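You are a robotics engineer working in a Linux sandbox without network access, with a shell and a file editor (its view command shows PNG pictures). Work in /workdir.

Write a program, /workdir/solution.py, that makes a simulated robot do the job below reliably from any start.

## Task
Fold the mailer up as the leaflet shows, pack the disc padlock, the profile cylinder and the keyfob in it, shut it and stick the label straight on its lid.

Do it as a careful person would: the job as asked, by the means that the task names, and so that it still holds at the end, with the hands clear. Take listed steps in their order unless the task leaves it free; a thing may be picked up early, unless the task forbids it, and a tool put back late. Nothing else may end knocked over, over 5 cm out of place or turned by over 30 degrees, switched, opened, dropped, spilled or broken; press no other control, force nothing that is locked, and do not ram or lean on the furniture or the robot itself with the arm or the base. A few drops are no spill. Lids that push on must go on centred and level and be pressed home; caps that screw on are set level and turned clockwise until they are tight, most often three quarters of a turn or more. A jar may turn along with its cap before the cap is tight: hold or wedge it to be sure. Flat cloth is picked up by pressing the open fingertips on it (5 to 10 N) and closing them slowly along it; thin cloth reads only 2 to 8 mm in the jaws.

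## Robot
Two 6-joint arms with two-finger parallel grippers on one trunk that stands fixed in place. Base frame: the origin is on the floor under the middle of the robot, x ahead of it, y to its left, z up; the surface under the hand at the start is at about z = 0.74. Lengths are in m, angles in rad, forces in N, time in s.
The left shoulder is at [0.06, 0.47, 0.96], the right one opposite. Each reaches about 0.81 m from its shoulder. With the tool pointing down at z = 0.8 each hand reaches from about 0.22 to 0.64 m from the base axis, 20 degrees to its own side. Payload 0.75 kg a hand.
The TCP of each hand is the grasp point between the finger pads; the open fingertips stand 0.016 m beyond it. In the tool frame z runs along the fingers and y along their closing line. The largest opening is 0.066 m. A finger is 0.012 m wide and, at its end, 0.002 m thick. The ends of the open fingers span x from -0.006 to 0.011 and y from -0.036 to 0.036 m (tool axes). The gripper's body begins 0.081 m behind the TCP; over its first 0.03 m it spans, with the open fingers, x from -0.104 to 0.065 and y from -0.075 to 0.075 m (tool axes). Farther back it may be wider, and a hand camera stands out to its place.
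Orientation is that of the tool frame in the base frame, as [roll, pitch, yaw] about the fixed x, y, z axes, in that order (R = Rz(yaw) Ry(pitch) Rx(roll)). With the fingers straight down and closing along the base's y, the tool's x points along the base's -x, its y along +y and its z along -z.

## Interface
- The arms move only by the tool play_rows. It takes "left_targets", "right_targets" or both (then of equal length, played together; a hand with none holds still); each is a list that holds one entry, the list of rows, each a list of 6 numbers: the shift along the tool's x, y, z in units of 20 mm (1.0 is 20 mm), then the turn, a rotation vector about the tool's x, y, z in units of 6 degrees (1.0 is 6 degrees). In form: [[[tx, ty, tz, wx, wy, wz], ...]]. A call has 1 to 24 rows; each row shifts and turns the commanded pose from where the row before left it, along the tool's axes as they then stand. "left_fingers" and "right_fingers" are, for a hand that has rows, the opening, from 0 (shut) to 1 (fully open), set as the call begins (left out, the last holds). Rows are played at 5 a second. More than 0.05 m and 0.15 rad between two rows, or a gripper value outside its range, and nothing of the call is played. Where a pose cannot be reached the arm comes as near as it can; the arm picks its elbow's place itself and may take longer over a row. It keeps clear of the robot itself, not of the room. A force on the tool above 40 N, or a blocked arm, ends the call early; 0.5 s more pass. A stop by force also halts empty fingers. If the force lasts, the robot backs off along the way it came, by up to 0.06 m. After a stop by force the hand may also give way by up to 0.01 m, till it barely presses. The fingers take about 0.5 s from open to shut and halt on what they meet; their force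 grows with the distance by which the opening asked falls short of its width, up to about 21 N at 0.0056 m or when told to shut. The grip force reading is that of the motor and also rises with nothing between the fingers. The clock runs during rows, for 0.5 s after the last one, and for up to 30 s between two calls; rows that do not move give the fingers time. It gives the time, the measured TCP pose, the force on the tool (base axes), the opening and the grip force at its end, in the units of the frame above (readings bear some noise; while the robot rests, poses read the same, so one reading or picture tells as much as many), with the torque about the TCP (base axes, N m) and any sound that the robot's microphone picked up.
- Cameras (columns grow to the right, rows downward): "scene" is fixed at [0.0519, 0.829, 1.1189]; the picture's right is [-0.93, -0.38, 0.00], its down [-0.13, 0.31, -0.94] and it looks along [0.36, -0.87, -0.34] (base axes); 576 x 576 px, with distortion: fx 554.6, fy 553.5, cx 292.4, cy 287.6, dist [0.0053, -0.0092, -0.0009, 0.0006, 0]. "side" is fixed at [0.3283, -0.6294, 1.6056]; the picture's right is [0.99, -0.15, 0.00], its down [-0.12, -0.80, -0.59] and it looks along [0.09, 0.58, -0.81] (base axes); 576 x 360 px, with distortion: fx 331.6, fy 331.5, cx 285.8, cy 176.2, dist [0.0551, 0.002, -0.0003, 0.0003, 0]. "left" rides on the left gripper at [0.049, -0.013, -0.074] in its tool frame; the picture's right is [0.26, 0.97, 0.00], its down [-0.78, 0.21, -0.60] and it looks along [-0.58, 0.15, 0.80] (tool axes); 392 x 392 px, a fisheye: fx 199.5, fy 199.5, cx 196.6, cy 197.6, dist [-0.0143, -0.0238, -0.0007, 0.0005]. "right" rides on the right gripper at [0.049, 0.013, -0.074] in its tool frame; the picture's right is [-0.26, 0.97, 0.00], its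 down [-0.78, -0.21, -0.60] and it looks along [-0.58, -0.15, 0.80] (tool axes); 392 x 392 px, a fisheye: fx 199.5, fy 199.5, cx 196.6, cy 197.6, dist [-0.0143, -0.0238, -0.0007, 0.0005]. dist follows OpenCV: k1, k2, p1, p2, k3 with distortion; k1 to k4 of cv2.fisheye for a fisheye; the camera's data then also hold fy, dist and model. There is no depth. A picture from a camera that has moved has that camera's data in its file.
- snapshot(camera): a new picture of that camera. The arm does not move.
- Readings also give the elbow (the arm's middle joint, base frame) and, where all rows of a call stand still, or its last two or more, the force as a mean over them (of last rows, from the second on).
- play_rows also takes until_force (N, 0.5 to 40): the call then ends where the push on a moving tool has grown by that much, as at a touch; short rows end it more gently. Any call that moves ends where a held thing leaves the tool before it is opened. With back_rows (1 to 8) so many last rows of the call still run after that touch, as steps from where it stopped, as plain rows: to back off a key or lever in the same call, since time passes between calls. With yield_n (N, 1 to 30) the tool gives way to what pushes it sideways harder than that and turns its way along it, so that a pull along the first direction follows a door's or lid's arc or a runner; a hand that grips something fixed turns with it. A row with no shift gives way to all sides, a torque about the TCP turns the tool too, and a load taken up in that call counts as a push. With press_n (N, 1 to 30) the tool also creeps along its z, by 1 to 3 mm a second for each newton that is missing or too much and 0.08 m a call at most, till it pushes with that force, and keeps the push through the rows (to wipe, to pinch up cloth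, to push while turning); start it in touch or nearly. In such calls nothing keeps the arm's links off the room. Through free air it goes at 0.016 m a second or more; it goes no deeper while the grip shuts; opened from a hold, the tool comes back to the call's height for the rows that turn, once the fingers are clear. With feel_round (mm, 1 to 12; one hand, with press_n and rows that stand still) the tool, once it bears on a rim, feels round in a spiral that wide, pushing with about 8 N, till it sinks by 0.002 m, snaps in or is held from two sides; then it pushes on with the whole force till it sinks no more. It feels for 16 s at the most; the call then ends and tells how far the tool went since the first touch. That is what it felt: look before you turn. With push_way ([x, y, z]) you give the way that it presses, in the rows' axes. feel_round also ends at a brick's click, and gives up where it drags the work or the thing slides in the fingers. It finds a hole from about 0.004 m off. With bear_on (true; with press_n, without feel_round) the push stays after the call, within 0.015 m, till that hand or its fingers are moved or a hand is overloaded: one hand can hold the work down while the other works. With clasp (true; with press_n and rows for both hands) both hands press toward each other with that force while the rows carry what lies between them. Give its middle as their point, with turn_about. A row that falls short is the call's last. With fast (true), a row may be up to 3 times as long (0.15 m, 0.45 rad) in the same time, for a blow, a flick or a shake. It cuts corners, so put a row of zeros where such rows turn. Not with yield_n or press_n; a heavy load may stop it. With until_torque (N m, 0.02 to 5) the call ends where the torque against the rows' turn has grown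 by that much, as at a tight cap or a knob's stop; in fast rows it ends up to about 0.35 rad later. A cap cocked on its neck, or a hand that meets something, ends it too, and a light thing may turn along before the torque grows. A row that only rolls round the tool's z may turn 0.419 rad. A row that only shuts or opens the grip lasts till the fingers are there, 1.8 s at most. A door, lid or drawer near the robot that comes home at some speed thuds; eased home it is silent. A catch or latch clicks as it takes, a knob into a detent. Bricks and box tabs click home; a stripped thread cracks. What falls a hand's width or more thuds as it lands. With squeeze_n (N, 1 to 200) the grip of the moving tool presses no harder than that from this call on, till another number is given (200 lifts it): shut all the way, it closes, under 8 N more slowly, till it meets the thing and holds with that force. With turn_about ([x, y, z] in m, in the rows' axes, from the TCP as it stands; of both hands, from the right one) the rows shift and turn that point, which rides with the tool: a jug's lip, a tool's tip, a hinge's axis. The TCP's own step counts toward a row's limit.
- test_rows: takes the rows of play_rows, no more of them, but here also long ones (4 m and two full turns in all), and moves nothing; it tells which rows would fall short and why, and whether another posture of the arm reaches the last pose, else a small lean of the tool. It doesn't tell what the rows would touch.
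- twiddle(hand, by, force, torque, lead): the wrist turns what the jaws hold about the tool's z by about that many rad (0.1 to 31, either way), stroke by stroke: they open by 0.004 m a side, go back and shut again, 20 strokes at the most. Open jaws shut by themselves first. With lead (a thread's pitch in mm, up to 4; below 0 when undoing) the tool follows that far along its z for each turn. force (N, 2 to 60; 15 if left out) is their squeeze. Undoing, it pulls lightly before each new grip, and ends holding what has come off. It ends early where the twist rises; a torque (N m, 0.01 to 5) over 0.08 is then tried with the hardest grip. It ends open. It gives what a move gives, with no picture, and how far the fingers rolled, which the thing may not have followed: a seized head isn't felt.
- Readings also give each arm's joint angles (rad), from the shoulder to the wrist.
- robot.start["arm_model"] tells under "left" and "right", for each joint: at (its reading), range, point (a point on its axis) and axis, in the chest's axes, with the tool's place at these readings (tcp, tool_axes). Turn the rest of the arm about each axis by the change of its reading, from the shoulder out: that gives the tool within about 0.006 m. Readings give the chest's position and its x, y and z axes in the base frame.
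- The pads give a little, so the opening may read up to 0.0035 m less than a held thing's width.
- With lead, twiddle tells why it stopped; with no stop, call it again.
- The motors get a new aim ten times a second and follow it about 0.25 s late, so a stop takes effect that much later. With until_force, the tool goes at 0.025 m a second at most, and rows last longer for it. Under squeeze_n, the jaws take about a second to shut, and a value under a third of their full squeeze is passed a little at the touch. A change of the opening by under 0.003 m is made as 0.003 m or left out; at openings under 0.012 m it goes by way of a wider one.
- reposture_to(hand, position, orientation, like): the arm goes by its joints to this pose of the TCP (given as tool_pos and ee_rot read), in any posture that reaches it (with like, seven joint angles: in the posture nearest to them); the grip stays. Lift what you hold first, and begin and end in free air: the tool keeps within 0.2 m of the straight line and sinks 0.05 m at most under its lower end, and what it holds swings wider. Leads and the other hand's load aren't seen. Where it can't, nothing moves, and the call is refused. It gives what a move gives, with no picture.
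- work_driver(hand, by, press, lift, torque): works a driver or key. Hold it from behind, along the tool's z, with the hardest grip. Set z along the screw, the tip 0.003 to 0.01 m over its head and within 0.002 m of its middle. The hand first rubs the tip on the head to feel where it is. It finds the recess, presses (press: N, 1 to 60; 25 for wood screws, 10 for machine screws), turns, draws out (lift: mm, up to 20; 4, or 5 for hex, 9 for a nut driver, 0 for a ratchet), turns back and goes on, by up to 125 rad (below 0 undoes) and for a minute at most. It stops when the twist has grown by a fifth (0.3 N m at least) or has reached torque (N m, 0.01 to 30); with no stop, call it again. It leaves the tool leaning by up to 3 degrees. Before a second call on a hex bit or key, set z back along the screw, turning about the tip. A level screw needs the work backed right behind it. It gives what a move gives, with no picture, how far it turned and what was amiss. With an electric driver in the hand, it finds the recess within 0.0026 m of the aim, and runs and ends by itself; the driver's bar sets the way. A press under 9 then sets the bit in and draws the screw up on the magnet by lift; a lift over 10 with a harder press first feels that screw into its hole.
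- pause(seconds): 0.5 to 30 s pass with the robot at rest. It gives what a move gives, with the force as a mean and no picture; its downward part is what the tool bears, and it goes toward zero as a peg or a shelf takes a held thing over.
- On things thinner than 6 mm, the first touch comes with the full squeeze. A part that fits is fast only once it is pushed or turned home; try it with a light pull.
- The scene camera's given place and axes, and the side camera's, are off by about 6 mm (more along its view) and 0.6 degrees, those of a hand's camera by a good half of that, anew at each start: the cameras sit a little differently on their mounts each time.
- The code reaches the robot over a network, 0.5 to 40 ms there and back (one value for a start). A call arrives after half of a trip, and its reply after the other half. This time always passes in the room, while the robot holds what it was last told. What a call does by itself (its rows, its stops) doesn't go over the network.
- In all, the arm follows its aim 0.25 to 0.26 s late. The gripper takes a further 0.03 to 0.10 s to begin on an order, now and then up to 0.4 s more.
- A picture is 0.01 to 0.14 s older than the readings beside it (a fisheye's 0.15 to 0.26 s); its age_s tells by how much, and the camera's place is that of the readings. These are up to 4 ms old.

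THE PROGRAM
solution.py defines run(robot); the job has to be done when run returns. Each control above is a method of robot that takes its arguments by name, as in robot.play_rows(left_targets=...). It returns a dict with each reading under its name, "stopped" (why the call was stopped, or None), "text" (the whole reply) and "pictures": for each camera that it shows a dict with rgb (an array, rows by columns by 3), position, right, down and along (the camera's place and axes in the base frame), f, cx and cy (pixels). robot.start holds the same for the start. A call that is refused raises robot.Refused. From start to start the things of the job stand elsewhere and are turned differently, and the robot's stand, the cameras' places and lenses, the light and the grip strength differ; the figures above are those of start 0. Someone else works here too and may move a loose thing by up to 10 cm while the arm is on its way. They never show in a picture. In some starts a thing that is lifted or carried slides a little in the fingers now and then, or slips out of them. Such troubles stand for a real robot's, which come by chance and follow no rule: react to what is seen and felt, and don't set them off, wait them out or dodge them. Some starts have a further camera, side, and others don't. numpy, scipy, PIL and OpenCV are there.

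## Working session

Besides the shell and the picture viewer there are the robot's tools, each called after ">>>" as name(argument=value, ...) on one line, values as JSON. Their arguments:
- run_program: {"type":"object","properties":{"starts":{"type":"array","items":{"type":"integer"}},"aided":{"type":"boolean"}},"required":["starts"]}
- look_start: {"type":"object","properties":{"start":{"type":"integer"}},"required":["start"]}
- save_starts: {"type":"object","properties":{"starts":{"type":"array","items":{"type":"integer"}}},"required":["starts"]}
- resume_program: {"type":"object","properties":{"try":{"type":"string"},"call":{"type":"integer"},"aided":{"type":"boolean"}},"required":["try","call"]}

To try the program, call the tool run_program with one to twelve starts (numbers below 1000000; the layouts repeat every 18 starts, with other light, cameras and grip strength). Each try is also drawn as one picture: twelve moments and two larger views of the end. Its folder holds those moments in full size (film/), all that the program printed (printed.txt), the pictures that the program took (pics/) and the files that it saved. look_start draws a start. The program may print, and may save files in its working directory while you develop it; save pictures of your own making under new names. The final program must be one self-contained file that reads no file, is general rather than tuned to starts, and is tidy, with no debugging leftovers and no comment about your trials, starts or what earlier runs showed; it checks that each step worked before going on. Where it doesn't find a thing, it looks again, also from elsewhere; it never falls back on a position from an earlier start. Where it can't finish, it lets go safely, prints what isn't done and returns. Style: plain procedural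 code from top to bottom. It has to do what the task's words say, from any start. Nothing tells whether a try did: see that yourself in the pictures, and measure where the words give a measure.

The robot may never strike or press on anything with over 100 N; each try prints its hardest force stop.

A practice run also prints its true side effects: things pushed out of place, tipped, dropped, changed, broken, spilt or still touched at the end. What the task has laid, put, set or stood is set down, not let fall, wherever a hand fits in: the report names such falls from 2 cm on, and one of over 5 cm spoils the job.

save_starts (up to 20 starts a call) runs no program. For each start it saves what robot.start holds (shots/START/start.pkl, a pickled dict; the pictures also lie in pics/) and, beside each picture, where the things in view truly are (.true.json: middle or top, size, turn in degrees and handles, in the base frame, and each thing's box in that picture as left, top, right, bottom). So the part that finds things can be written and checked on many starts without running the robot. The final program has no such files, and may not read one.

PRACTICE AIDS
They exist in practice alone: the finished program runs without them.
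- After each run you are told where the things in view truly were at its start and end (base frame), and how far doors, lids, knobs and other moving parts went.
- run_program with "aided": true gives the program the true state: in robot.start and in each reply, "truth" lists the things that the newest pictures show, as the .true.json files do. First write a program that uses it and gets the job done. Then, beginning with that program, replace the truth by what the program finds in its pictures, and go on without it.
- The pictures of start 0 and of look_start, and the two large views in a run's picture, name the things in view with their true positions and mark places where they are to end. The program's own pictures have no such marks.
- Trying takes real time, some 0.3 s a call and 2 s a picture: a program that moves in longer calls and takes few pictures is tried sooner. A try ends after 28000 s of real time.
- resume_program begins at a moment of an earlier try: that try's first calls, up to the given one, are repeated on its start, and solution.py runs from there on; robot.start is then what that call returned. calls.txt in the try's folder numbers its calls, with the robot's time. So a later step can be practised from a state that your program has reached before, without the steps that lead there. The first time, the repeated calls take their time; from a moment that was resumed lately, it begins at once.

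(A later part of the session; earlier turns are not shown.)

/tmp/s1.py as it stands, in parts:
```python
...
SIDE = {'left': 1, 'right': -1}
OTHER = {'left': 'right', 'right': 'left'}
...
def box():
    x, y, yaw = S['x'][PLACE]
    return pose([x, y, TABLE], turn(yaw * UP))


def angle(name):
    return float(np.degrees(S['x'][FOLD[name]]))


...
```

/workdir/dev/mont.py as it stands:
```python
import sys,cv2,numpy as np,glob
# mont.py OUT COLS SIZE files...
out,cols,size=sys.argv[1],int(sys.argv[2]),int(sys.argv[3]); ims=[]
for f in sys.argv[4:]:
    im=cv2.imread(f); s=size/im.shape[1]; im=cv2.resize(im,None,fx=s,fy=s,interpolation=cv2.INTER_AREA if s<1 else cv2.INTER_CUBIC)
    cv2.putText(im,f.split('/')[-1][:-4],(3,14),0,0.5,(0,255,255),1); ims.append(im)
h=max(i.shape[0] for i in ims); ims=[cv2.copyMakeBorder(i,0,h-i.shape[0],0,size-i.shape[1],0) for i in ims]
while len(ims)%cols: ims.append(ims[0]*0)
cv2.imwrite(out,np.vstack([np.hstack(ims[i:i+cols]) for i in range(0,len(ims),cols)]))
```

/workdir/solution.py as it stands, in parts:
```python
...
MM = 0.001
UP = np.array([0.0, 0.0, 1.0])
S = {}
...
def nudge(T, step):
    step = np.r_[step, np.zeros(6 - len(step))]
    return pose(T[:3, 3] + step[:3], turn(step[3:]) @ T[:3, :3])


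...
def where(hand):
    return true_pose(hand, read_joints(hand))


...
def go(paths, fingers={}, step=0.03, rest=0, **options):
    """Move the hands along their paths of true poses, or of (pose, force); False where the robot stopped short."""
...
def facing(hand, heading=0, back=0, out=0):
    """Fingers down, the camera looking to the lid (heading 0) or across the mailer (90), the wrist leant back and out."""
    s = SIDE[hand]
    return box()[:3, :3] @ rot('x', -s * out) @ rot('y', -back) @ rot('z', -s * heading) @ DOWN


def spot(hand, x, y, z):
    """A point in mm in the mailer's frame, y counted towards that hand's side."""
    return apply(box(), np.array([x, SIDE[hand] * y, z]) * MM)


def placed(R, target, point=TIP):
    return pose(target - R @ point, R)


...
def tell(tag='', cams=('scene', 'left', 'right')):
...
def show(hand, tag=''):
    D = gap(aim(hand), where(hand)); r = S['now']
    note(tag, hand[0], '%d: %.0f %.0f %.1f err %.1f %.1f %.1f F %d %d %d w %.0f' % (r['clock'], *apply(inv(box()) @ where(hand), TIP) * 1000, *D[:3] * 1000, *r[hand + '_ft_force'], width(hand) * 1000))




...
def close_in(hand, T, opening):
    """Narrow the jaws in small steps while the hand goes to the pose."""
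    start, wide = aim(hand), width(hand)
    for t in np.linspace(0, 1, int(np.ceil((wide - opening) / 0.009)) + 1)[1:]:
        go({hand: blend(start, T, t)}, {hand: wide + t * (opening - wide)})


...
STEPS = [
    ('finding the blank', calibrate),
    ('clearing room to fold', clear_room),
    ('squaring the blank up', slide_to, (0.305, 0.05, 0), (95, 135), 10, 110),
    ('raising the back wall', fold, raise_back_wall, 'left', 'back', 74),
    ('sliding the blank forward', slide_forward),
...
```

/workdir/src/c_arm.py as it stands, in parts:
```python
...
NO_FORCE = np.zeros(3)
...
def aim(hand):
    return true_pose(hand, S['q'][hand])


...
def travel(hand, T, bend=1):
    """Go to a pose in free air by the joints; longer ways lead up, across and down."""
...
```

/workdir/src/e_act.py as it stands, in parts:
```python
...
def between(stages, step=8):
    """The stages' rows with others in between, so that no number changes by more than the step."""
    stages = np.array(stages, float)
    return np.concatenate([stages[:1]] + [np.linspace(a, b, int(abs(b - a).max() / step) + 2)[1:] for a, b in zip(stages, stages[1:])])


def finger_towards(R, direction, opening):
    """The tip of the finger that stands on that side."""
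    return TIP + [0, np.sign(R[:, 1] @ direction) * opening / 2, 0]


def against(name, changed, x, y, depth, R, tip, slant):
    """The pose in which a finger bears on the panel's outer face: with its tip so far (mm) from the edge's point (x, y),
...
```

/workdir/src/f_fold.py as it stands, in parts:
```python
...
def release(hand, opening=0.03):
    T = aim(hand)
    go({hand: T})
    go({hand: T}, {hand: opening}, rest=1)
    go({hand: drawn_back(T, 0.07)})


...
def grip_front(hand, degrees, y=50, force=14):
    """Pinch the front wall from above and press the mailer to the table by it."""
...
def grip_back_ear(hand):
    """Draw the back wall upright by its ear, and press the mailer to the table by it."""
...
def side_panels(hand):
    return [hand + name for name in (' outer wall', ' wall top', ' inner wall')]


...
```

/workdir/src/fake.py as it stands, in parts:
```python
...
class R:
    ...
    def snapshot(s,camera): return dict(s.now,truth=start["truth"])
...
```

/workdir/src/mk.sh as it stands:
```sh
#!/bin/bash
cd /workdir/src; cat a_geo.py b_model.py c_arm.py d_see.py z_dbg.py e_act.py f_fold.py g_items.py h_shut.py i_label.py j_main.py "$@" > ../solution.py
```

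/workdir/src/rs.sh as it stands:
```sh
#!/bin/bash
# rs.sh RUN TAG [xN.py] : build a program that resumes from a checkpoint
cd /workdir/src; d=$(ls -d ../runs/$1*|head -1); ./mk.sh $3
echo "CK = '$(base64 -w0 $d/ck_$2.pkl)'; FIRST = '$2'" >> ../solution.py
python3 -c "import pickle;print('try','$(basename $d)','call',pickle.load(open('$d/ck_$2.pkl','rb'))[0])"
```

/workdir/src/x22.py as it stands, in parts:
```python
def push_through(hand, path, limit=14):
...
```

```bash
cd /workdir/runs; cat $(ls -d */ | tail -1)notes.txt | cut -c1-200
```

```text
  756 == step 11 x
  791 TRUE high (-3 -1 0 tilt 0) back=74 front=90 LOW=90 LWT=48 LIW=60 LBE=97 LFE=94 LW=4 RBE=94 RFE=93
  807 TRUE pulled (-4 0 0 tilt 0) back=91 front=87 LOW=90 LWT=51 LIW=58 LBE=92 LFE=93 RBE=90 RFE=93
  812    ! 812.1 stopped in row 1 (left hand): the held thing left the tool; the commanded pose is now the measured one []
  812  l 812: -27 98 65.3 err 0.0 0.0 0.0 F 0 0 0 w 14
  812 TRUE narrow (-4 -2 0 tilt 0) back=92 front=87 LOW=87 LWT=61 LIW=80 LBE=92 LFE=91 RBE=91 RFE=93
  813  l 813: -27 96 65.3 err 0.6 -0.9 3.3 F -3 2 7 w 14
  813 TRUE 62 (-4 -2 0 tilt 0) back=92 front=87 LOW=89 LWT=60 LIW=80 LBE=92 LFE=91 RBE=91 RFE=93
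  814  l 814: -27 96 62.7 err 0.8 -1.7 4.7 F -2 1 9 w 13
  814 TRUE 58 (-4 -2 0 tilt 0) back=92 front=87 LOW=90 LWT=68 LIW=84 LBE=92 LFE=91 RBE=91 RFE=93
  815  l 815: -27 95 57.8 err 0.9 -2.5 3.8 F 0 0 8 w 14
  815 TRUE 54 (-4 -2 0 tilt 0) back=92 front=87 LOW=90 LWT=71 LIW=85 LBE=92 LFE=91 RBE=91 RFE=93
  816  l 816: -27 95 54.3 err 1.0 -2.7 4.3 F 0 -1 8 w 14
  816 TRUE 50 (-4 -2 0 tilt 0) back=92 front=87 LOW=90 LWT=77 LIW=85 LBE=92 LFE=91 RBE=91 RFE=93
  817  l 817: -27 95 49.1 err 1.2 -2.6 3.1 F 1 -1 6 w 14
  817 TRUE 46 (-4 -2 0 tilt 0) back=92 front=87 LOW=90 LWT=81 LIW=85 LBE=92 LFE=91 RBE=92 RFE=93
  819 TRUE wide (-3 -3 0 tilt 0) back=92 front=87 LOW=90 LWT=73 LIW=77 LBE=90 LFE=90 RBE=92 RFE=93
  819  l 819: -24 93 21.8 err 4.0 -6.1 6.7 F 0 -3 4 w 28
  819 TRUE near (-3 -3 0 tilt 0) back=91 front=87 LOW=89 LWT=79 LIW=86 LBE=90 LFE=90 RBE=92 RFE=93
  822  l 822: -24 99 24.8 err 3.6 -1.2 2.8 F 4 -4 -9 w 8
  822 TRUE squeezed (-3 -1 0 tilt 1) back=93 front=85 LOW=90 LWT=68 LIW=112 LBE=90 LFE=90 RBE=92 RFE=93
  824 0 l 824: -22 98 21.1 err 2.7 -0.3 0.3 F 0 -1 3 w 9
  824 TRUE dragged (-2 -2 -1 tilt 1) back=91 front=87 LOW=90 LWT=68 LIW=112 LBE=90 LFE=90 RBE=91 RFE=93
  825 0 l 825: -22 98 19.8 err 2.4 -0.0 2.9 F 0 0 12 w 9
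  825 TRUE dragged (-2 -1 -1 tilt 0) back=91 front=87 LOW=90 LWT=68 LIW=112 LBE=90 LFE=90 RBE=91 RFE=93
  827 0 l 827: -23 98 14.9 err 1.8 0.1 2.1 F 0 0 8 w 9
  827 TRUE dragged (-2 -1 -1 tilt 0) back=91 front=86 LOW=90 LWT=69 LIW=111 LBE=90 LFE=90 RBE=91 RFE=93
  829  l 829: -22 97 23.6 err 1.9 -0.9 4.8 F 3 -4 0 w 20
  829 TRUE open (-2 2 -2 tilt 0) back=91 front=87 LOW=89 LWT=65 LIW=102 LBE=90 LFE=90 RBE=89 RFE=93
  830  l 830: -23 98 23.9 err 1.8 -0.8 5.1 F -3 3 0 w 30
  830 TRUE open (-2 2 -2 tilt 0) back=91 front=88 LOW=89 LWT=64 LIW=98 LBE=90 LFE=90 RBE=89 RFE=93
  831 TRUE up (-2 -1 -1 tilt 0) back=91 front=86 LOW=52 LWT=42 LIW=66 LFE=90 LW=-4 RBE=91 RFE=93
  837 0 l 837: 3 89 92.6 err 12.0 -7.1 21.7 F 3 -2 19 w 50
  837 TRUE pressed (-3 -1 -1 tilt 0) back=91 front=87 LOW=52 LWT=42 LIW=66 LBE=89 LFE=90 LW=-4 RBE=91 RFE=93
  838 0 l 838: 3 89 92.5 err 12.2 -7.0 21.7 F -2 1 24 w 50
  838 TRUE pressed (-3 -1 -1 tilt 0) back=91 front=86 LOW=52 LWT=42 LIW=66 LBE=89 LFE=90 LW=-4 RBE=91 RFE=93
  840 0 l 840: 4 89 92.0 err 12.9 -7.0 21.2 F 1 -1 32 w 50
  840 TRUE pressed (-3 -1 -1 tilt 0) back=91 front=86 LOW=52 LWT=42 LIW=66 LBE=89 LFE=90 LW=-4 RBE=90 RFE=93
  842 0 l 842: 4 89 91.8 err 13.7 -6.6 21.0 F 0 1 36 w 50
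  842 TRUE pressed (-3 -1 -1 tilt 0) back=91 front=87 LOW=52 LWT=42 LIW=66 LBE=89 LFE=90 LW=-4 RBE=90 RFE=93
  852 end
```

```bash
cd /workdir/src; cat > x24.py <<'E'


def lock_side(hand):
    T = placed(facing(hand, 180, 0, 0), spot(hand, -28, 98, 32))
    close_in(hand, T, 0.028); tell('near')
    T = placed(facing(hand, 180, 35, 0), spot(hand, 30, 100, 27))
    go({hand: T}); show(hand); tell('leant')
    go({hand: [T, nudge(T, UP * 0.003), nudge(T, UP * 0.007)]}, {hand: 0}, rest=5)
    show(hand); tell('squeezed')
    T = where(hand)
    go({hand: T}, {hand: 0}, rest=2, squeeze_n=5)
    for d in range(4, 30, 4):
        go({hand: (nudge(T, -UP * d * MM), -UP * 8)}, rest=1); show(hand, S['clicks']); tell('dragged')
        if S['clicks'] >= 2 or S['now'][hand + '_ft_force'][2] > 27: break
    for cam in ('scene', 'right'):
        cv2.imwrite('d_%s.png' % cam, S['robot'].snapshot(camera=cam)['pictures'][cam]['rgb'][..., ::-1])
    go({hand: where(hand)}, {hand: 0.022}, squeeze_n=200)
STEPS[11] = ('x', roll_side, 'left'); LAST = 12
E
./mk.sh x24.py; sed -i 's/^STEPS\[11\].*//' ../solution.py; python3 fake.py 3 14 2>&1 | awk '/step 11/,0'; ./rs.sh 058_start3 11 x24.py
```

```text
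== step 11
   410.2 CLOSE left back ear left 5 [ 30. 100.  26.]
   416.7 CLOSE left outer wall left -1 [ 30. 100.   6.]
   416.7 CLOSE left wall top left 7 [ 30. 100.   6.]
   416.7 CLOSE left inner wall left -1 [ 30. 100.   6.]
   422.2 REPOSE left inner wall left 12 [-10. 100.  63.]
   432.7 CLOSE left wing left 3 [-15. 129.  61.]
   460.2 CLOSE left back ear left 5 [ 30. 100.  26.]
   466.7 CLOSE left outer wall left -1 [ 30. 100.   6.]
   466.7 CLOSE left wall top left 7 [ 30. 100.   6.]
   466.7 CLOSE left inner wall left -1 [ 30. 100.   6.]
   472.2 REPOSE left inner wall left 12 [-10. 100.  63.]
   482.7 CLOSE left wing left 3 [-15. 129.  61.]
   510.2 CLOSE left back ear left 5 [ 30. 100.  26.]
   516.7 CLOSE left outer wall left -1 [ 30. 100.   6.]
   516.7 CLOSE left wall top left 7 [ 30. 100.   6.]
   516.7 CLOSE left inner wall left -1 [ 30. 100.   6.]
   522.2 REPOSE left inner wall left 12 [-10. 100.  63.]
   532.7 CLOSE left wing left 3 [-15. 129.  61.]
   560.2 CLOSE left back ear left 5 [ 30. 100.  26.]
   566.7 CLOSE left outer wall left -1 [ 30. 100.   6.]
   566.7 CLOSE left wall top left 7 [ 30. 100.   6.]
   566.7 CLOSE left inner wall left -1 [ 30. 100.   6.]
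   572.2 REPOSE left inner wall left 12 [-10. 100.  63.]
Stopped at locking the left side: it did not work. Not done: locking the left side, lifting the right side, locking the right side, packing the profile cylinder, packing the keyfob, packing the disc padlock, folding the right wing, folding the left wing, shutting the lid, sticking the label on.
time 576.6 retries ['left outer wall', 'left outer wall', 'left outer wall', 'left outer wall']
calls 739 time 576.6
try 058_start3 call 540
```

>>> resume_program(try="058_start3", call=540, aided=true)

```text
start 3: the program ran to its end; ended at 843 s after 117 calls; force stops 0; side effects: none; picture: runs/067_start3/film.png
truly, at the start (base frame, m): mailer middle [0.271, 0.135, 0.741], turned -105.0 degrees; disc padlock middle [0.439, 0.44, 0.749], turned 42.0 degrees; mailer inside top [0.275, 0.134, 0.743], turned -105.0 degrees; profile cylinder middle [0.481, 0.286, 0.748], turned 109.0 degrees; keyfob middle [0.601, 0.202, 0.748], turned 162.0 degrees; label middle [0.533, -0.281, 0.815], turned -101.0 degrees; mailer right back ear middle [0.33, -0.012, 0.741], turned to 0.0 degrees (shut 90.0, open 0.0); mailer right outer wall middle [0.237, 0.003, 0.741], turned to 0.0 degrees (shut 90.0, open 0.0); mailer right wall top middle [0.227, -0.033, 0.741], turned to 0.0 degrees (shut 90.0, open 0.0); mailer right inner wall middle [0.218, -0.068, 0.741], turned to 0.0 degrees (shut 90.0, open 0.0); mailer back wall middle [0.363, 0.111, 0.741], turned to -0.0 degrees (shut 90.0, open 0.0); mailer right front ear middle [0.148, 0.036, 0.741], turned to -0.0 degrees (shut 90.0, open 0.0); mailer right lid wing middle [0.425, -0.026, 0.741], turned to 0.0 degrees (shut 90.0, open 0.0);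 mailer left inner wall middle [0.324, 0.339, 0.741], turned to 0.0 degrees (shut 90.0, open 0.0); mailer front wall middle [0.179, 0.159, 0.741], turned to 0.0 degrees (shut 90.0, open 0.0); mailer lid middle [0.454, 0.088, 0.741], turned to -0.0 degrees (shut 90.0, open 0.0)
truly, at the end (base frame, m): mailer middle [0.4, 0.092, 0.741], turned -91.0 degrees; disc padlock middle [0.456, 0.482, 0.749], turned -90.0 degrees; mailer inside top [0.404, 0.091, 0.743], turned -91.0 degrees; profile cylinder middle [0.339, 0.521, 0.748], turned 0.0 degrees; keyfob middle [0.533, 0.54, 0.748], turned 0.0 degrees; label middle [0.533, -0.281, 0.815], turned -101.0 degrees; mailer tuck flap middle [0.477, 0.09, 0.958], turned to 0.0 degrees (shut 90.0, open 0.0); mailer right lid wing middle [0.469, -0.027, 0.869], turned to 0.1 degrees (shut 90.0, open 0.0); mailer left lid wing middle [0.476, 0.207, 0.869], turned to -4.0 degrees (shut 90.0, open 0.0); mailer lid middle [0.471, 0.09, 0.868], turned to 2.0 degrees (shut 90.0, open 0.0); mailer left inner wall middle [0.403, 0.206, 0.813], turned to 68.7 degrees (shut 90.0, open 0.0); mailer right front ear middle [0.361, -0.006, 0.776], turned to 93.2 degrees (shut 90.0, open 0.0); mailer right back ear middle [0.435, -0.011, 0.776], turned to 86.7 degrees (shut 90.0, open 0.0); mailer left wall top middle [0.403, 0.236, 0.798], turned to 38.0 degrees (shut 90.0, open 0.0); mailer left front ear middle [0.365, 0.194, 0.776], turned to 86.1 degrees (shut 90.0, open 0.0); mailer front wall middle [0.335, 0.093, 0.775], turned to 84.4 degrees (shut 90.0, open 0.0)
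truly, parts that move: mailer right back ear turns from 90 (shut) to 0 (open) degrees: 0 at the start, 0 to 94.2 on the way, 86.7 at the end; mailer right outer wall turns from 90 (shut) to 0 (open) degrees: 0 at the start, 0 to 0.8 on the way, 0 at the end; mailer right wall top turns from 90 (shut) to 0 (open) degrees: 0 at the start, 0 to 0.3 on the way, 0.2 at the end; mailer right inner wall turns from 90 (shut) to 0 (open) degrees: 0 at the start, 0 to 0.8 on the way, 0.7 at the end; mailer back wall turns from 90 (shut) to 0 (open) degrees: -0 at the start, -0 to 84.6 on the way, 84.6 at the end; mailer right front ear turns from 90 (shut) to 0 (open) degrees: -0 at the start, -0 to 93.4 on the way, 93.2 at the end; mailer right lid wing turns from 90 (shut) to 0 (open) degrees: 0 at the start, 0 to 0.1 on the way, 0.1 at the end; mailer left inner wall turns from 90 (shut) to 0 (open) degrees: 0 at the start, 0 to 115.5 on the way, 68.7 at the end
Stopped at x: it did not work. Not done: x, lifting the right side, locking the right side, packing the profile cylinder, packing the keyfob, packing the disc padlock, folding the right wing, folding the left wing, shutting the lid, sticking the label on.
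time 842.6 retries []
```

```bash
cd /workdir/runs; d=$(ls -d */ | tail -1); cat ${d}notes.txt | cut -c1-200; python3 ../dev/mont.py ../v/m.png 2 576 ${d}d_scene.png ${d}d_right.png
```

```text
  756 == step 11 x
  791 TRUE high (-3 -2 0 tilt 0) back=75 front=90 LOW=90 LWT=46 LIW=68 LBE=96 LFE=94 LW=4 RBE=94 RFE=93
  807 TRUE pulled (-4 -1 0 tilt 0) back=92 front=88 LOW=90 LWT=50 LIW=63 LBE=92 LFE=93 RBE=90 RFE=93
  808 TRUE astride (-4 -1 -1 tilt 0) back=90 front=86 LOW=87 LWT=66 LIW=73 LBE=92 LFE=91 RBE=90 RFE=93
  812 TRUE near (-4 0 -1 tilt 0) back=92 front=87 LOW=88 LWT=64 LIW=91 LBE=90 LFE=90 RBE=89 RFE=93
  814  l 814: 27 97 28.5 err -3.0 -3.0 1.5 F 0 -1 3 w 29
  814 TRUE leant (6 6 -7 tilt 0) back=92 front=87 LOW=88 LWT=62 LIW=97 LBE=90 LFE=90 RBE=84 RFE=93
  817  l 817: 25 100 30.1 err -4.9 0.3 -3.9 F 3 -5 -10 w 9
  817 TRUE squeezed (6 2 -6 tilt 1) back=93 front=86 LOW=90 LWT=64 LIW=115 LBE=90 LFE=90 RBE=86 RFE=93
  820 0 l 820: 23 101 21.7 err -1.9 1.1 -4.4 F 0 0 8 w 9
  820 TRUE dragged (4 3 -6 tilt 0) back=90 front=84 LOW=90 LWT=64 LIW=116 LBE=90 LFE=90 RBE=85 RFE=93
  821 0 l 821: 23 102 16.9 err -1.9 1.2 -5.1 F -1 4 7 w 9
  821 TRUE dragged (4 3 -6 tilt 0) back=90 front=84 LOW=90 LWT=64 LIW=116 LBE=90 LFE=90 RBE=85 RFE=93
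  822 0 l 822: 23 102 13.2 err -1.8 1.1 -4.8 F -3 4 8 w 9
  822 TRUE dragged (4 3 -6 tilt 0) back=90 front=84 LOW=90 LWT=64 LIW=116 LBE=90 LFE=90 RBE=85 RFE=93
  823 0 l 823: 24 101 9.3 err -1.4 0.9 -4.6 F -2 5 10 w 10
  823 TRUE dragged (4 2 -6 tilt 0) back=90 front=84 LOW=90 LWT=64 LIW=116 LBE=90 LFE=90 RBE=85 RFE=93
  824 0 l 824: 24 101 8.9 err -1.0 0.6 -1.1 F -7 7 20 w 10
  824 TRUE dragged (4 2 -6 tilt 0) back=90 front=86 LOW=90 LWT=65 LIW=114 LBE=90 LFE=90 RBE=85 RFE=93
  825 0 l 825: 25 101 8.8 err -0.4 0.2 2.8 F -10 8 25 w 10
  825 TRUE dragged (5 2 -6 tilt 0) back=91 front=84 LOW=90 LWT=67 LIW=113 LBE=90 LFE=90 RBE=86 RFE=93
  826 0 l 826: 26 100 8.8 err 0.5 -0.1 6.7 F -13 13 32 w 10
  826 TRUE dragged (5 2 -6 tilt 0) back=91 front=86 LOW=90 LWT=68 LIW=112 LBE=90 LFE=90 RBE=86 RFE=93
  842 end
```

View /workdir/v/m.png

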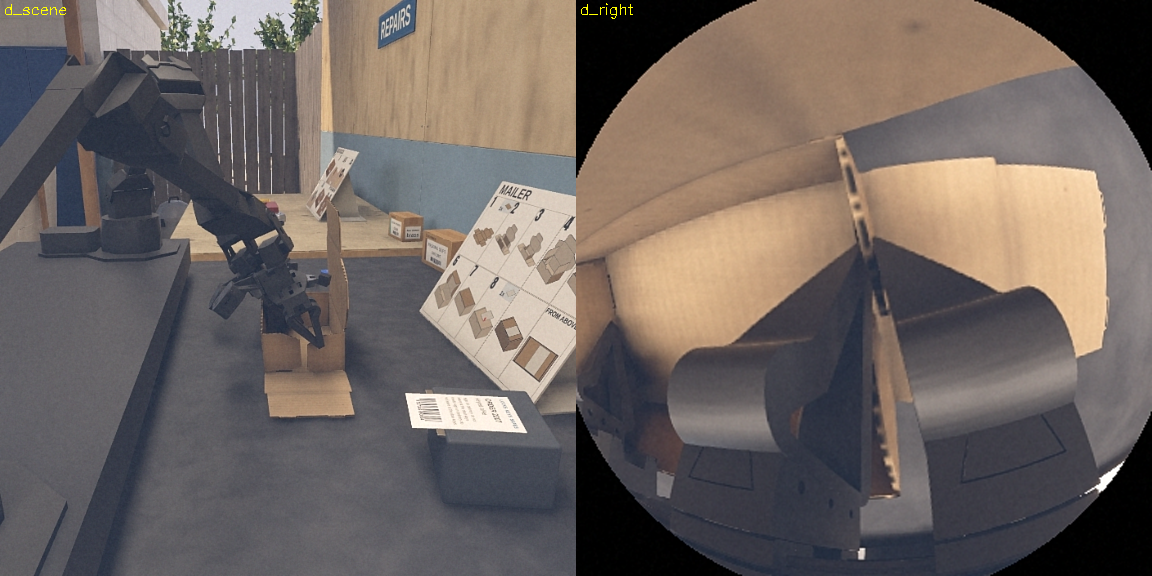

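```bash
cd /workdir/src; cat > x25.py <<'E'


def lock_side(hand):
    holder = OTHER[hand]
    T = placed(facing(hand, 180, 0, 0), spot(hand, -20, 100, 15))
    close_in(hand, T, 0.028); tell('near')
    go({hand: [T, nudge(T, UP * 0.003), nudge(T, UP * 0.007)]}, {hand: 0}, rest=5)
    show(hand); tell('squeezed')
    T = nudge(where(hand), -UP * 0.002)
    go({hand: (T, -UP * 12)}, rest=1); show(hand); tell('down')
    release(holder); tell('released')
    grip_front(holder, 86, 33, 8); tell('front')
    held, ahead = aim(holder), box()[:3, 0]
    for f in (4, 8, 12):
        go({hand: (nudge(T, -UP * 0.003), -UP * 16 - ahead * f), holder: (nudge(held, ahead * 0.004), -UP * 6 + ahead * f)}, rest=1); show(hand, S['clicks']); tell(f)
    go({hand: (T, -UP * 8), holder: (nudge(held, ahead * 0.003), -UP * 8)})
    go({hand: where(hand)}, {hand: 0.022}, squeeze_n=200); tell('open')
STEPS[11] = ('x', roll_side, 'left'); LAST = 12
E
./rs.sh 058_start3 11 x25.py
```

```text
try 058_start3 call 540
```

>>> resume_program(try="058_start3", call=540, aided=true)

```text
start 3: the program ran to its end; ended at 854 s after 120 calls; force stops 0; side effects: none; picture: runs/068_start3/film.png
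truly, at the start (base frame, m): mailer middle [0.271, 0.135, 0.741], turned -105.0 degrees; disc padlock middle [0.439, 0.44, 0.749], turned 42.0 degrees; mailer inside top [0.275, 0.134, 0.743], turned -105.0 degrees; profile cylinder middle [0.481, 0.286, 0.748], turned 109.0 degrees; keyfob middle [0.601, 0.202, 0.748], turned 162.0 degrees; label middle [0.533, -0.281, 0.815], turned -101.0 degrees; mailer right back ear middle [0.33, -0.012, 0.741], turned to 0.0 degrees (shut 90.0, open 0.0); mailer right outer wall middle [0.237, 0.003, 0.741], turned to 0.0 degrees (shut 90.0, open 0.0); mailer right wall top middle [0.227, -0.033, 0.741], turned to 0.0 degrees (shut 90.0, open 0.0); mailer right inner wall middle [0.218, -0.068, 0.741], turned to 0.0 degrees (shut 90.0, open 0.0); mailer back wall middle [0.363, 0.111, 0.741], turned to -0.0 degrees (shut 90.0, open 0.0); mailer right front ear middle [0.148, 0.036, 0.741], turned to -0.0 degrees (shut 90.0, open 0.0); mailer right lid wing middle [0.425, -0.026, 0.741], turned to 0.0 degrees (shut 90.0, open 0.0); mailer left inner wall middle [0.324, 0.339, 0.741], turned to 0.0 degrees (shut 90.0, open 0.0); mailer front wall middle [0.179, 0.159, 0.741], turned to 0.0 degrees (shut 90.0, open 0.0); mailer lid middle [0.454, 0.088, 0.741], turned to -0.0 degrees (shut 90.0, open 0.0)
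truly, at the end (base frame, m): mailer middle [0.398, 0.091, 0.741], turned -89.0 degrees; disc padlock middle [0.456, 0.482, 0.749], turned -90.0 degrees; mailer inside top [0.402, 0.091, 0.743], turned -89.0 degrees; profile cylinder middle [0.339, 0.521, 0.748], turned 0.0 degrees; keyfob middle [0.533, 0.54, 0.748], turned 0.0 degrees; label middle [0.533, -0.281, 0.815], turned -101.0 degrees; mailer tuck flap middle [0.486, 0.093, 0.957], turned to 0.0 degrees (shut 90.0, open 0.0); mailer left lid wing middle [0.475, 0.21, 0.868], turned to -4.3 degrees (shut 90.0, open 0.0); mailer lid middle [0.476, 0.093, 0.867], turned to 1.8 degrees (shut 90.0, open 0.0); mailer left inner wall middle [0.396, 0.206, 0.813], turned to 68.0 degrees (shut 90.0, open 0.0); mailer right lid wing middle [0.479, -0.024, 0.868], turned to 0.1 degrees (shut 90.0, open 0.0); mailer left wall top middle [0.395, 0.236, 0.797], turned to 38.3 degrees (shut 90.0, open 0.0); mailer left front ear middle [0.36, 0.19, 0.775], turned to 89.5 degrees (shut 90.0, open 0.0); mailer left back ear middle [0.435, 0.192, 0.777], turned to 89.0 degrees (shut 90.0, open 0.0); mailer left outer wall middle [0.396, 0.215, 0.768], turned to 51.2 degrees (shut 90.0, open 0.0); mailer front wall middle [0.335, 0.09, 0.775], turned to 86.4 degrees (shut 90.0, open 0.0)
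truly, parts that move: mailer right back ear turns from 90 (shut) to 0 (open) degrees: 0 at the start, 0 to 94.2 on the way, 90.1 at the end; mailer right outer wall turns from 90 (shut) to 0 (open) degrees: 0 at the start, 0 to 1.3 on the way, 0.3 at the end; mailer right wall top turns from 90 (shut) to 0 (open) degrees: 0 at the start, 0 to 0.3 on the way, 0.3 at the end; mailer right inner wall turns from 90 (shut) to 0 (open) degrees: 0 at the start, 0 to 0.8 on the way, 0.7 at the end; mailer back wall turns from 90 (shut) to 0 (open) degrees: -0 at the start, -0 to 91.2 on the way, 81.7 at the end; mailer right front ear turns from 90 (shut) to 0 (open) degrees: -0 at the start, -0 to 93.4 on the way, 93.3 at the end; mailer right lid wing turns from 90 (shut) to 0 (open) degrees: 0 at the start, 0 to 0.1 on the way, 0.1 at the end; mailer left inner wall turns from 90 (shut) to 0 (open) degrees: 0 at the start, 0 to 115.2 on the way, 68 at the end
Stopped at x: it did not work. Not done: x, lifting the right side, locking the right side, packing the profile cylinder, packing the keyfob, packing the disc padlock, folding the right wing, folding the left wing, shutting the lid, sticking the label on.
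time 854.3 retries []
```

```bash
cd /workdir/runs; d=$(ls -d */ | tail -1); cat ${d}notes.txt | cut -c1-200
```

```text
  756 == step 11 x
  791 TRUE high (-3 -2 0 tilt 0) back=74 front=91 LOW=90 LWT=46 LIW=66 LBE=96 LFE=95 LW=4 RBE=94 RFE=93
  808 TRUE pulled (-3 -1 0 tilt 0) back=92 front=86 LOW=90 LWT=49 LIW=64 LBE=92 LFE=93 RBE=91 RFE=93
  809 TRUE astride (-4 -1 0 tilt 0) back=91 front=86 LOW=87 LWT=64 LIW=76 LBE=92 LFE=91 RBE=90 RFE=93
  813 TRUE near (-3 -1 0 tilt 0) back=93 front=87 LOW=89 LWT=65 LIW=102 LBE=90 LFE=90 RBE=90 RFE=93
  815  l 815: -23 100 19.1 err -2.7 -0.0 -2.9 F 0 -2 -9 w 8
  815 TRUE squeezed (-4 1 -1 tilt 1) back=93 front=84 LOW=90 LWT=65 LIW=114 LBE=90 LFE=90 RBE=90 RFE=93
  817  l 817: -24 101 14.6 err -0.8 0.8 -2.5 F 2 -1 16 w 8
  817 TRUE down (-5 1 -1 tilt 0) back=91 front=85 LOW=90 LWT=66 LIW=114 LBE=90 LFE=90 RBE=89 RFE=93
  821 TRUE released (-5 1 -1 tilt 0) back=91 front=86 lid=2 LOW=90 LWT=66 LIW=114 LBE=90 LFE=90 RBE=90 RFE=93
  833 TRUE front (-4 1 0 tilt 0) back=91 front=89 LOW=90 LWT=66 LIW=113 LBE=90 LFE=90 LW=-4 RBE=90 RFE=93
  835 0 l 835: -23 101 14.3 err -0.7 1.1 0.2 F 9 -2 24 w 8
  835 TRUE 4 (-3 2 0 tilt 0) back=91 front=91 LOW=90 LWT=67 LIW=113 LBE=90 LFE=90 LW=-4 RBE=90 RFE=93
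  836 0 l 836: -26 102 13.9 err -2.9 1.7 -0.2 F 9 2 19 w 9
  836 TRUE 8 (2 4 4 tilt 0) back=91 front=91 LOW=90 LWT=67 LIW=113 LBE=90 LFE=90 LW=-4 RBE=90 RFE=93
  837    ! 837.8 stopped in row 3 (right hand): the arm was blocked; the commanded pose is now the measured one []
  837 0 l 837: -28 103 13.3 err 0.0 0.0 0.0 F 1 -1 0 w 9
  837 TRUE 12 (2 6 5 tilt 0) back=91 front=91 LOW=90 LWT=67 LIW=113 LBE=90 LFE=90 RBE=90 RFE=93
  840 TRUE open (-1 1 0 tilt 1) back=91 front=90 LOW=89 LWT=58 LIW=108 LBE=90 LFE=90 LW=-4 RBE=90 RFE=93
  854 end
```

```bash
cd /workdir/src; cat > x26.py <<'E'


def over_side(hand, y, z, heading=180, out=0):
    """The pose with the inner fingertip there, the jaws a little wider than the rolled wall."""
    R = facing(hand, heading, 0, out)
    return placed(R, spot(hand, -28, y, z), finger_towards(R, -SIDE[hand] * box()[:3, 1], 0.032))


def rolling_path(hand):
    s, (outer, top, inner), path = SIDE[hand], side_panels(hand), []
    for a, b, heading, out in between([(27, 10, 135, 22), (52, 20, 145, 20), (70, 60, 165, 14)]):
        R = facing(hand, heading, 0, out)
        tip = finger_towards(R, -s * box()[:3, 1], 0.032)
        path.append(against(inner, {outer: a, top: b / 2, inner: b / 2}, -28, s * 243, 30, R, tip, 23))
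    return path + [over_side(hand, *stage) for stage in between([(94, 94, 170, 12), (85, 87, 176, 10), (79, 80, 180, 8)], 6)]


def roll_side(hand):
    holder, (outer, top, inner), outward = OTHER[hand], side_panels(hand), SIDE[hand] * box()[:3, 1]
    if not grip_front(holder, 88, 33, 18):
        return False
    S['clicks'] = 0
    path = rolling_path(hand)
    ready = nudge(path[0], outward * 0.006)
    travel(hand, nudge(ready, UP * 0.08 + outward * 0.02))
    go({hand: ready}, {hand: 0.03})
    push_through(hand, path + path[-1:])
    show(hand, S['force'][hand]); tell('A')
    go({hand: (aim(hand), S['force'][hand] * [0.5, 0.5, 1]), holder: (aim(holder), -UP * 14)})
    if angle(holder + ' outer wall') < 80:
        release(holder); tell('released')
        grip_back_ear(holder)
    show(hand); tell('pulled')
    for y, z, out in ((77, 70, 8), (76, 62, 4), (76, 52, 0), (76, 40, 0), (80, 28, 0)):
        go({hand: (over_side(hand, y, z, 180, out), -UP * 4)}, step=0.006); show(hand); tell(z)
    lock_side(hand)


def lock_side(hand):
    T = placed(facing(hand, 180, 0, 0), spot(hand, -28, 100, 15))
    go({hand: T}, {hand: 0.028}); show(hand); tell('near')
    go({hand: [T, nudge(T, UP * 0.003), nudge(T, UP * 0.007)]}, {hand: 0}, rest=5)
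    show(hand); tell('squeezed')
    T = where(hand)
    go({hand: T}, {hand: 0}, rest=2, squeeze_n=6)
    for d in (4, 8, 12):
        go({hand: (nudge(T, -UP * d * MM), -UP * 8)}, rest=1); show(hand, S['clicks']); tell('dragged')
    for w in (0.02, 0.03):
        go({hand: (nudge(T, -UP * 0.006), NO_FORCE)}, {hand: w}, rest=2, squeeze_n=200); show(hand); tell('open')
    go({hand: placed(facing(hand, 180, 0, 0), spot(hand, -28, 100, 90))}); tell('up')
    T = placed(facing(hand, 90, 0, 0), spot(hand, -10, 97, 71))
    go({hand: nudge(T, UP * 0.02)}); go({hand: nudge(T, UP * 0.008)}, {hand: 0.05})
    for f in (0, 8, 16, 24):
        go({hand: (T, -UP * f)}, step=0.004, rest=1); show(hand, S['clicks']); tell('pressed')
    go({hand: [T, nudge(T, UP * 0.08)]})
STEPS[11] = ('x', roll_side, 'left'); LAST = 12
E
./rs.sh 058_start3 11 x26.py
```

```text
try 058_start3 call 540
```

>>> resume_program(try="058_start3", call=540, aided=true)

```text
start 3: the program ran to its end; ended at 846 s after 135 calls; force stops 0; side effects: none; picture: runs/069_start3/film.png
truly, at the start (base frame, m): mailer middle [0.271, 0.135, 0.741], turned -105.0 degrees; disc padlock middle [0.439, 0.44, 0.749], turned 42.0 degrees; mailer inside top [0.275, 0.134, 0.743], turned -105.0 degrees; profile cylinder middle [0.481, 0.286, 0.748], turned 109.0 degrees; keyfob middle [0.601, 0.202, 0.748], turned 162.0 degrees; label middle [0.533, -0.281, 0.815], turned -101.0 degrees; mailer right back ear middle [0.33, -0.012, 0.741], turned to 0.0 degrees (shut 90.0, open 0.0); mailer right outer wall middle [0.237, 0.003, 0.741], turned to 0.0 degrees (shut 90.0, open 0.0); mailer right wall top middle [0.227, -0.033, 0.741], turned to 0.0 degrees (shut 90.0, open 0.0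); mailer right inner wall middle [0.218, -0.068, 0.741], turned to 0.0 degrees (shut 90.0, open 0.0); mailer back wall middle [0.363, 0.111, 0.741], turned to -0.0 degrees (shut 90.0, open 0.0); mailer right front ear middle [0.148, 0.036, 0.741], turned to -0.0 degrees (shut 90.0, open 0.0); mailer right lid wing middle [0.425, -0.026, 0.741], turned to 0.0 degrees (shut 90.0, open 0.0); mailer left inner wall middle [0.324, 0.339, 0.741], turned to 0.0 degrees (shut 90.0, open 0.0); mailer front wall middle [0.179, 0.159, 0.741], turned to 0.0 degrees (shut 90.0, open 0.0); mailer lid middle [0.454, 0.088, 0.741], turned to -0.0 degrees (shut 90.0, open 0.0)
truly, at the end (base frame, m): mailer middle [0.393, 0.091, 0.741], turned -90.0 degrees; disc padlock middle [0.456, 0.482, 0.749], turned -90.0 degrees; mailer inside top [0.397, 0.091, 0.743], turned -90.0 degrees; profile cylinder middle [0.339, 0.521, 0.748], turned 0.0 degrees; keyfob middle [0.533, 0.54, 0.748], turned 0.0 degrees; label middle [0.533, -0.281, 0.815], turned -101.0 degrees; mailer tuck flap middle [0.448, 0.091, 0.958], turned to -0.1 degrees (shut 90.0, open 0.0); mailer left lid wing middle [0.451, 0.208, 0.869], turned to 0.4 degrees (shut 90.0, open 0.0); mailer right lid wing middle [0.451, -0.026, 0.869], turned to 0.1 degrees (shut 90.0, open 0.0); mailer lid middle [0.451, 0.091, 0.868], turned to 0.9 degrees (shut 90.0, open 0.0); mailer left wall top middle [0.393, 0.191, 0.808], turned to 93.9 degrees (shut 90.0, open 0.0); mailer left inner wall middle [0.393, 0.187, 0.775], turned to 85.5 degrees (shut 90.0, open 0.0); mailer left outer wall middle [0.393, 0.194, 0.775], turned to 89.6 degrees (shut 90.0, open 0.0); mailer left front ear middle [0.358, 0.191, 0.775], turned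 to 89.5 degrees (shut 90.0, open 0.0); mailer left back ear middle [0.426, 0.191, 0.773], turned to 89.6 degrees (shut 90.0, open 0.0); mailer right front ear middle [0.358, -0.008, 0.775], turned to 93.3 degrees (shut 90.0, open 0.0)
truly, parts that move: mailer right back ear turns from 90 (shut) to 0 (open) degrees: 0 at the start, 0 to 94.2 on the way, 87.5 at the end; mailer right outer wall turns from 90 (shut) to 0 (open) degrees: 0 at the start, 0 to 0.7 on the way, 0.4 at the end; mailer right wall top turns from 90 (shut) to 0 (open) degrees: 0 at the start, 0 to 0.3 on the way, 0.3 at the end; mailer right inner wall turns from 90 (shut) to 0 (open) degrees: 0 at the start, 0 to 0.8 on the way, 0.8 at the end; mailer back wall turns from 90 (shut) to 0 (open) degrees: -0 at the start, -0 to 91.1 on the way, 91.1 at the end; mailer right front ear turns from 90 (shut) to 0 (open) degrees: -0 at the start, -0 to 93.4 on the way, 93.3 at the end; mailer right lid wing turns from 90 (shut) to 0 (open) degrees: 0 at the start, 0 to 0.1 on the way, 0.1 at the end; mailer left inner wall turns from 90 (shut) to 0 (open) degrees: 0 at the start, 0 to 110.8 on the way, 85.5 at the end
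Stopped at x: it did not work. Not done: x, lifting the right side, locking the right side, packing the profile cylinder, packing the keyfob, packing the disc padlock, folding the right wing, folding the left wing, shutting the lid, sticking the label on.
time 846.3 retries []
```

```bash
cd /workdir/runs; d=$(ls -d */ | tail -1); cat ${d}notes.txt | cut -c1-200
```

```text
  756 == step 11 x
  789 [-0.4925 -0.1468 -2.1522] l 789: -27 93 77.9 err 0.7 -1.4 0.1 F -3 4 5 w 30
  789 TRUE A (-3 -1 0 tilt 0) back=74 front=89 LOW=90 LWT=49 LIW=22 LBE=96 LFE=93 LW=4 RBE=94 RFE=93
  794 TRUE released (-3 -1 0 tilt 0) back=74 front=90 LOW=90 LWT=50 LIW=21 LBE=96 LFE=93 LW=4 RBE=94 RFE=93
  806  l 806: -27 93 77.7 err 0.6 -1.5 -0.1 F 0 1 3 w 30
  806 TRUE pulled (-3 -1 0 tilt 0) back=92 front=86 LOW=90 LWT=53 LIW=18 LBE=92 LFE=93 RBE=90 RFE=93
  807  l 807: -27 92 68.2 err 0.7 -0.9 0.4 F 2 -1 6 w 30
  807 TRUE 70 (-3 -1 0 tilt 0) back=92 front=87 LOW=90 LWT=75 LIW=19 LBE=92 LFE=93 RBE=90 RFE=93
  808  l 808: -27 93 60.7 err 0.6 0.9 -0.2 F -4 4 5 w 30
  808 TRUE 62 (-3 -1 0 tilt 0) back=92 front=87 LOW=90 LWT=94 LIW=19 LBE=92 LFE=94 RBE=90 RFE=93
  809  l 809: -28 91 52.9 err -0.0 -1.1 0.9 F -5 3 5 w 30
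  809 TRUE 52 (-3 -1 0 tilt 0) back=92 front=87 LOW=90 LWT=99 LIW=31 LBE=92 LFE=94 RBE=90 RFE=93
  810  l 810: -30 91 39.5 err -2.2 -1.5 -0.5 F 2 -2 6 w 30
  810 TRUE 40 (-4 -1 0 tilt 0) back=91 front=88 LOW=90 LWT=99 LIW=48 LBE=92 LFE=93 RBE=90 RFE=93
  812  l 812: -31 94 27.0 err -3.4 -2.2 -1.1 F 1 -3 5 w 30
  812 TRUE 28 (-4 -1 0 tilt 0) back=92 front=88 LOW=90 LWT=99 LIW=61 LBE=92 LFE=92 RBE=90 RFE=93
  813  l 813: -30 92 19.0 err -1.8 -7.7 3.9 F 1 -6 7 w 28
  813 TRUE near (-4 0 -1 tilt 0) back=91 front=86 LOW=90 LWT=98 LIW=62 LBE=91 LFE=91 RBE=89 RFE=93
  815  l 815: -29 100 21.1 err -0.8 -0.3 -0.9 F 3 -3 -8 w 8
  815 TRUE squeezed (-4 0 -1 tilt 0) back=93 front=87 LOW=90 LWT=69 LIW=111 LBE=90 LFE=90 RBE=89 RFE=93
  818 2 l 818: -30 100 14.8 err -0.9 -0.1 -2.3 F 1 0 8 w 9
  818 TRUE dragged (-4 0 -1 tilt 0) back=92 front=88 LOW=90 LWT=80 LIW=100 LBE=90 LFE=90 RBE=89 RFE=93
  819 2 l 819: -30 100 11.1 err -1.3 0.2 -2.0 F 0 0 7 w 9
  819 TRUE dragged (-4 0 -1 tilt 0) back=92 front=88 LOW=90 LWT=80 LIW=100 LBE=90 LFE=90 RBE=89 RFE=93
  820 2 l 820: -31 100 6.2 err -2.3 0.4 -2.9 F 0 0 8 w 9
  820 TRUE dragged (-4 0 -1 tilt 0) back=92 front=88 LOW=90 LWT=80 LIW=100 LBE=90 LFE=90 RBE=89 RFE=93
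  822  l 822: -32 101 14.1 err -2.7 0.7 -1.0 F 0 0 -6 w 20
  822 TRUE open (-4 0 -1 tilt 0) back=92 front=88 LOW=90 LWT=80 LIW=99 LBE=90 LFE=90 RBE=89 RFE=93
  823  l 823: -31 100 15.8 err -2.1 0.1 0.7 F 3 -3 -5 w 30
  823 TRUE open (-4 0 -1 tilt 0) back=92 front=88 LOW=90 LWT=80 LIW=99 LBE=90 LFE=90 RBE=89 RFE=93
  824 TRUE up (-4 0 -1 tilt 0) back=92 front=86 LOW=90 LWT=80 LIW=99 LFE=90 RBE=89 RFE=93
  830 2 l 830: -11 95 71.0 err -1.3 -1.7 0.0 F 0 0 4 w 50
  830 TRUE pressed (-3 1 -2 tilt 0) back=93 front=88 LOW=90 LWT=80 LIW=99 LBE=90 LFE=90 RBE=88 RFE=93
  831 2 l 831: -11 96 70.5 err -1.3 -1.5 -0.5 F 4 -4 13 w 50
  831 TRUE pressed (-3 1 -2 tilt 0) back=92 front=87 LOW=90 LWT=82 LIW=98 LBE=90 LFE=90 RBE=88 RFE=93
  833 2 l 833: -11 95 69.4 err -1.4 -1.7 -1.6 F 0 -1 18 w 50
  833 TRUE pressed (-3 1 -2 tilt 0) back=92 front=87 LOW=90 LWT=90 LIW=89 LBE=90 LFE=90 RBE=88 RFE=93
  834 2 l 834: -11 95 68.9 err -1.4 -1.7 -2.1 F 7 -8 26 w 50
  834 TRUE pressed (-3 1 -2 tilt 0) back=92 front=87 LOW=90 LWT=95 LIW=86 LBE=90 LFE=90 RBE=88 RFE=93
  846 end
```

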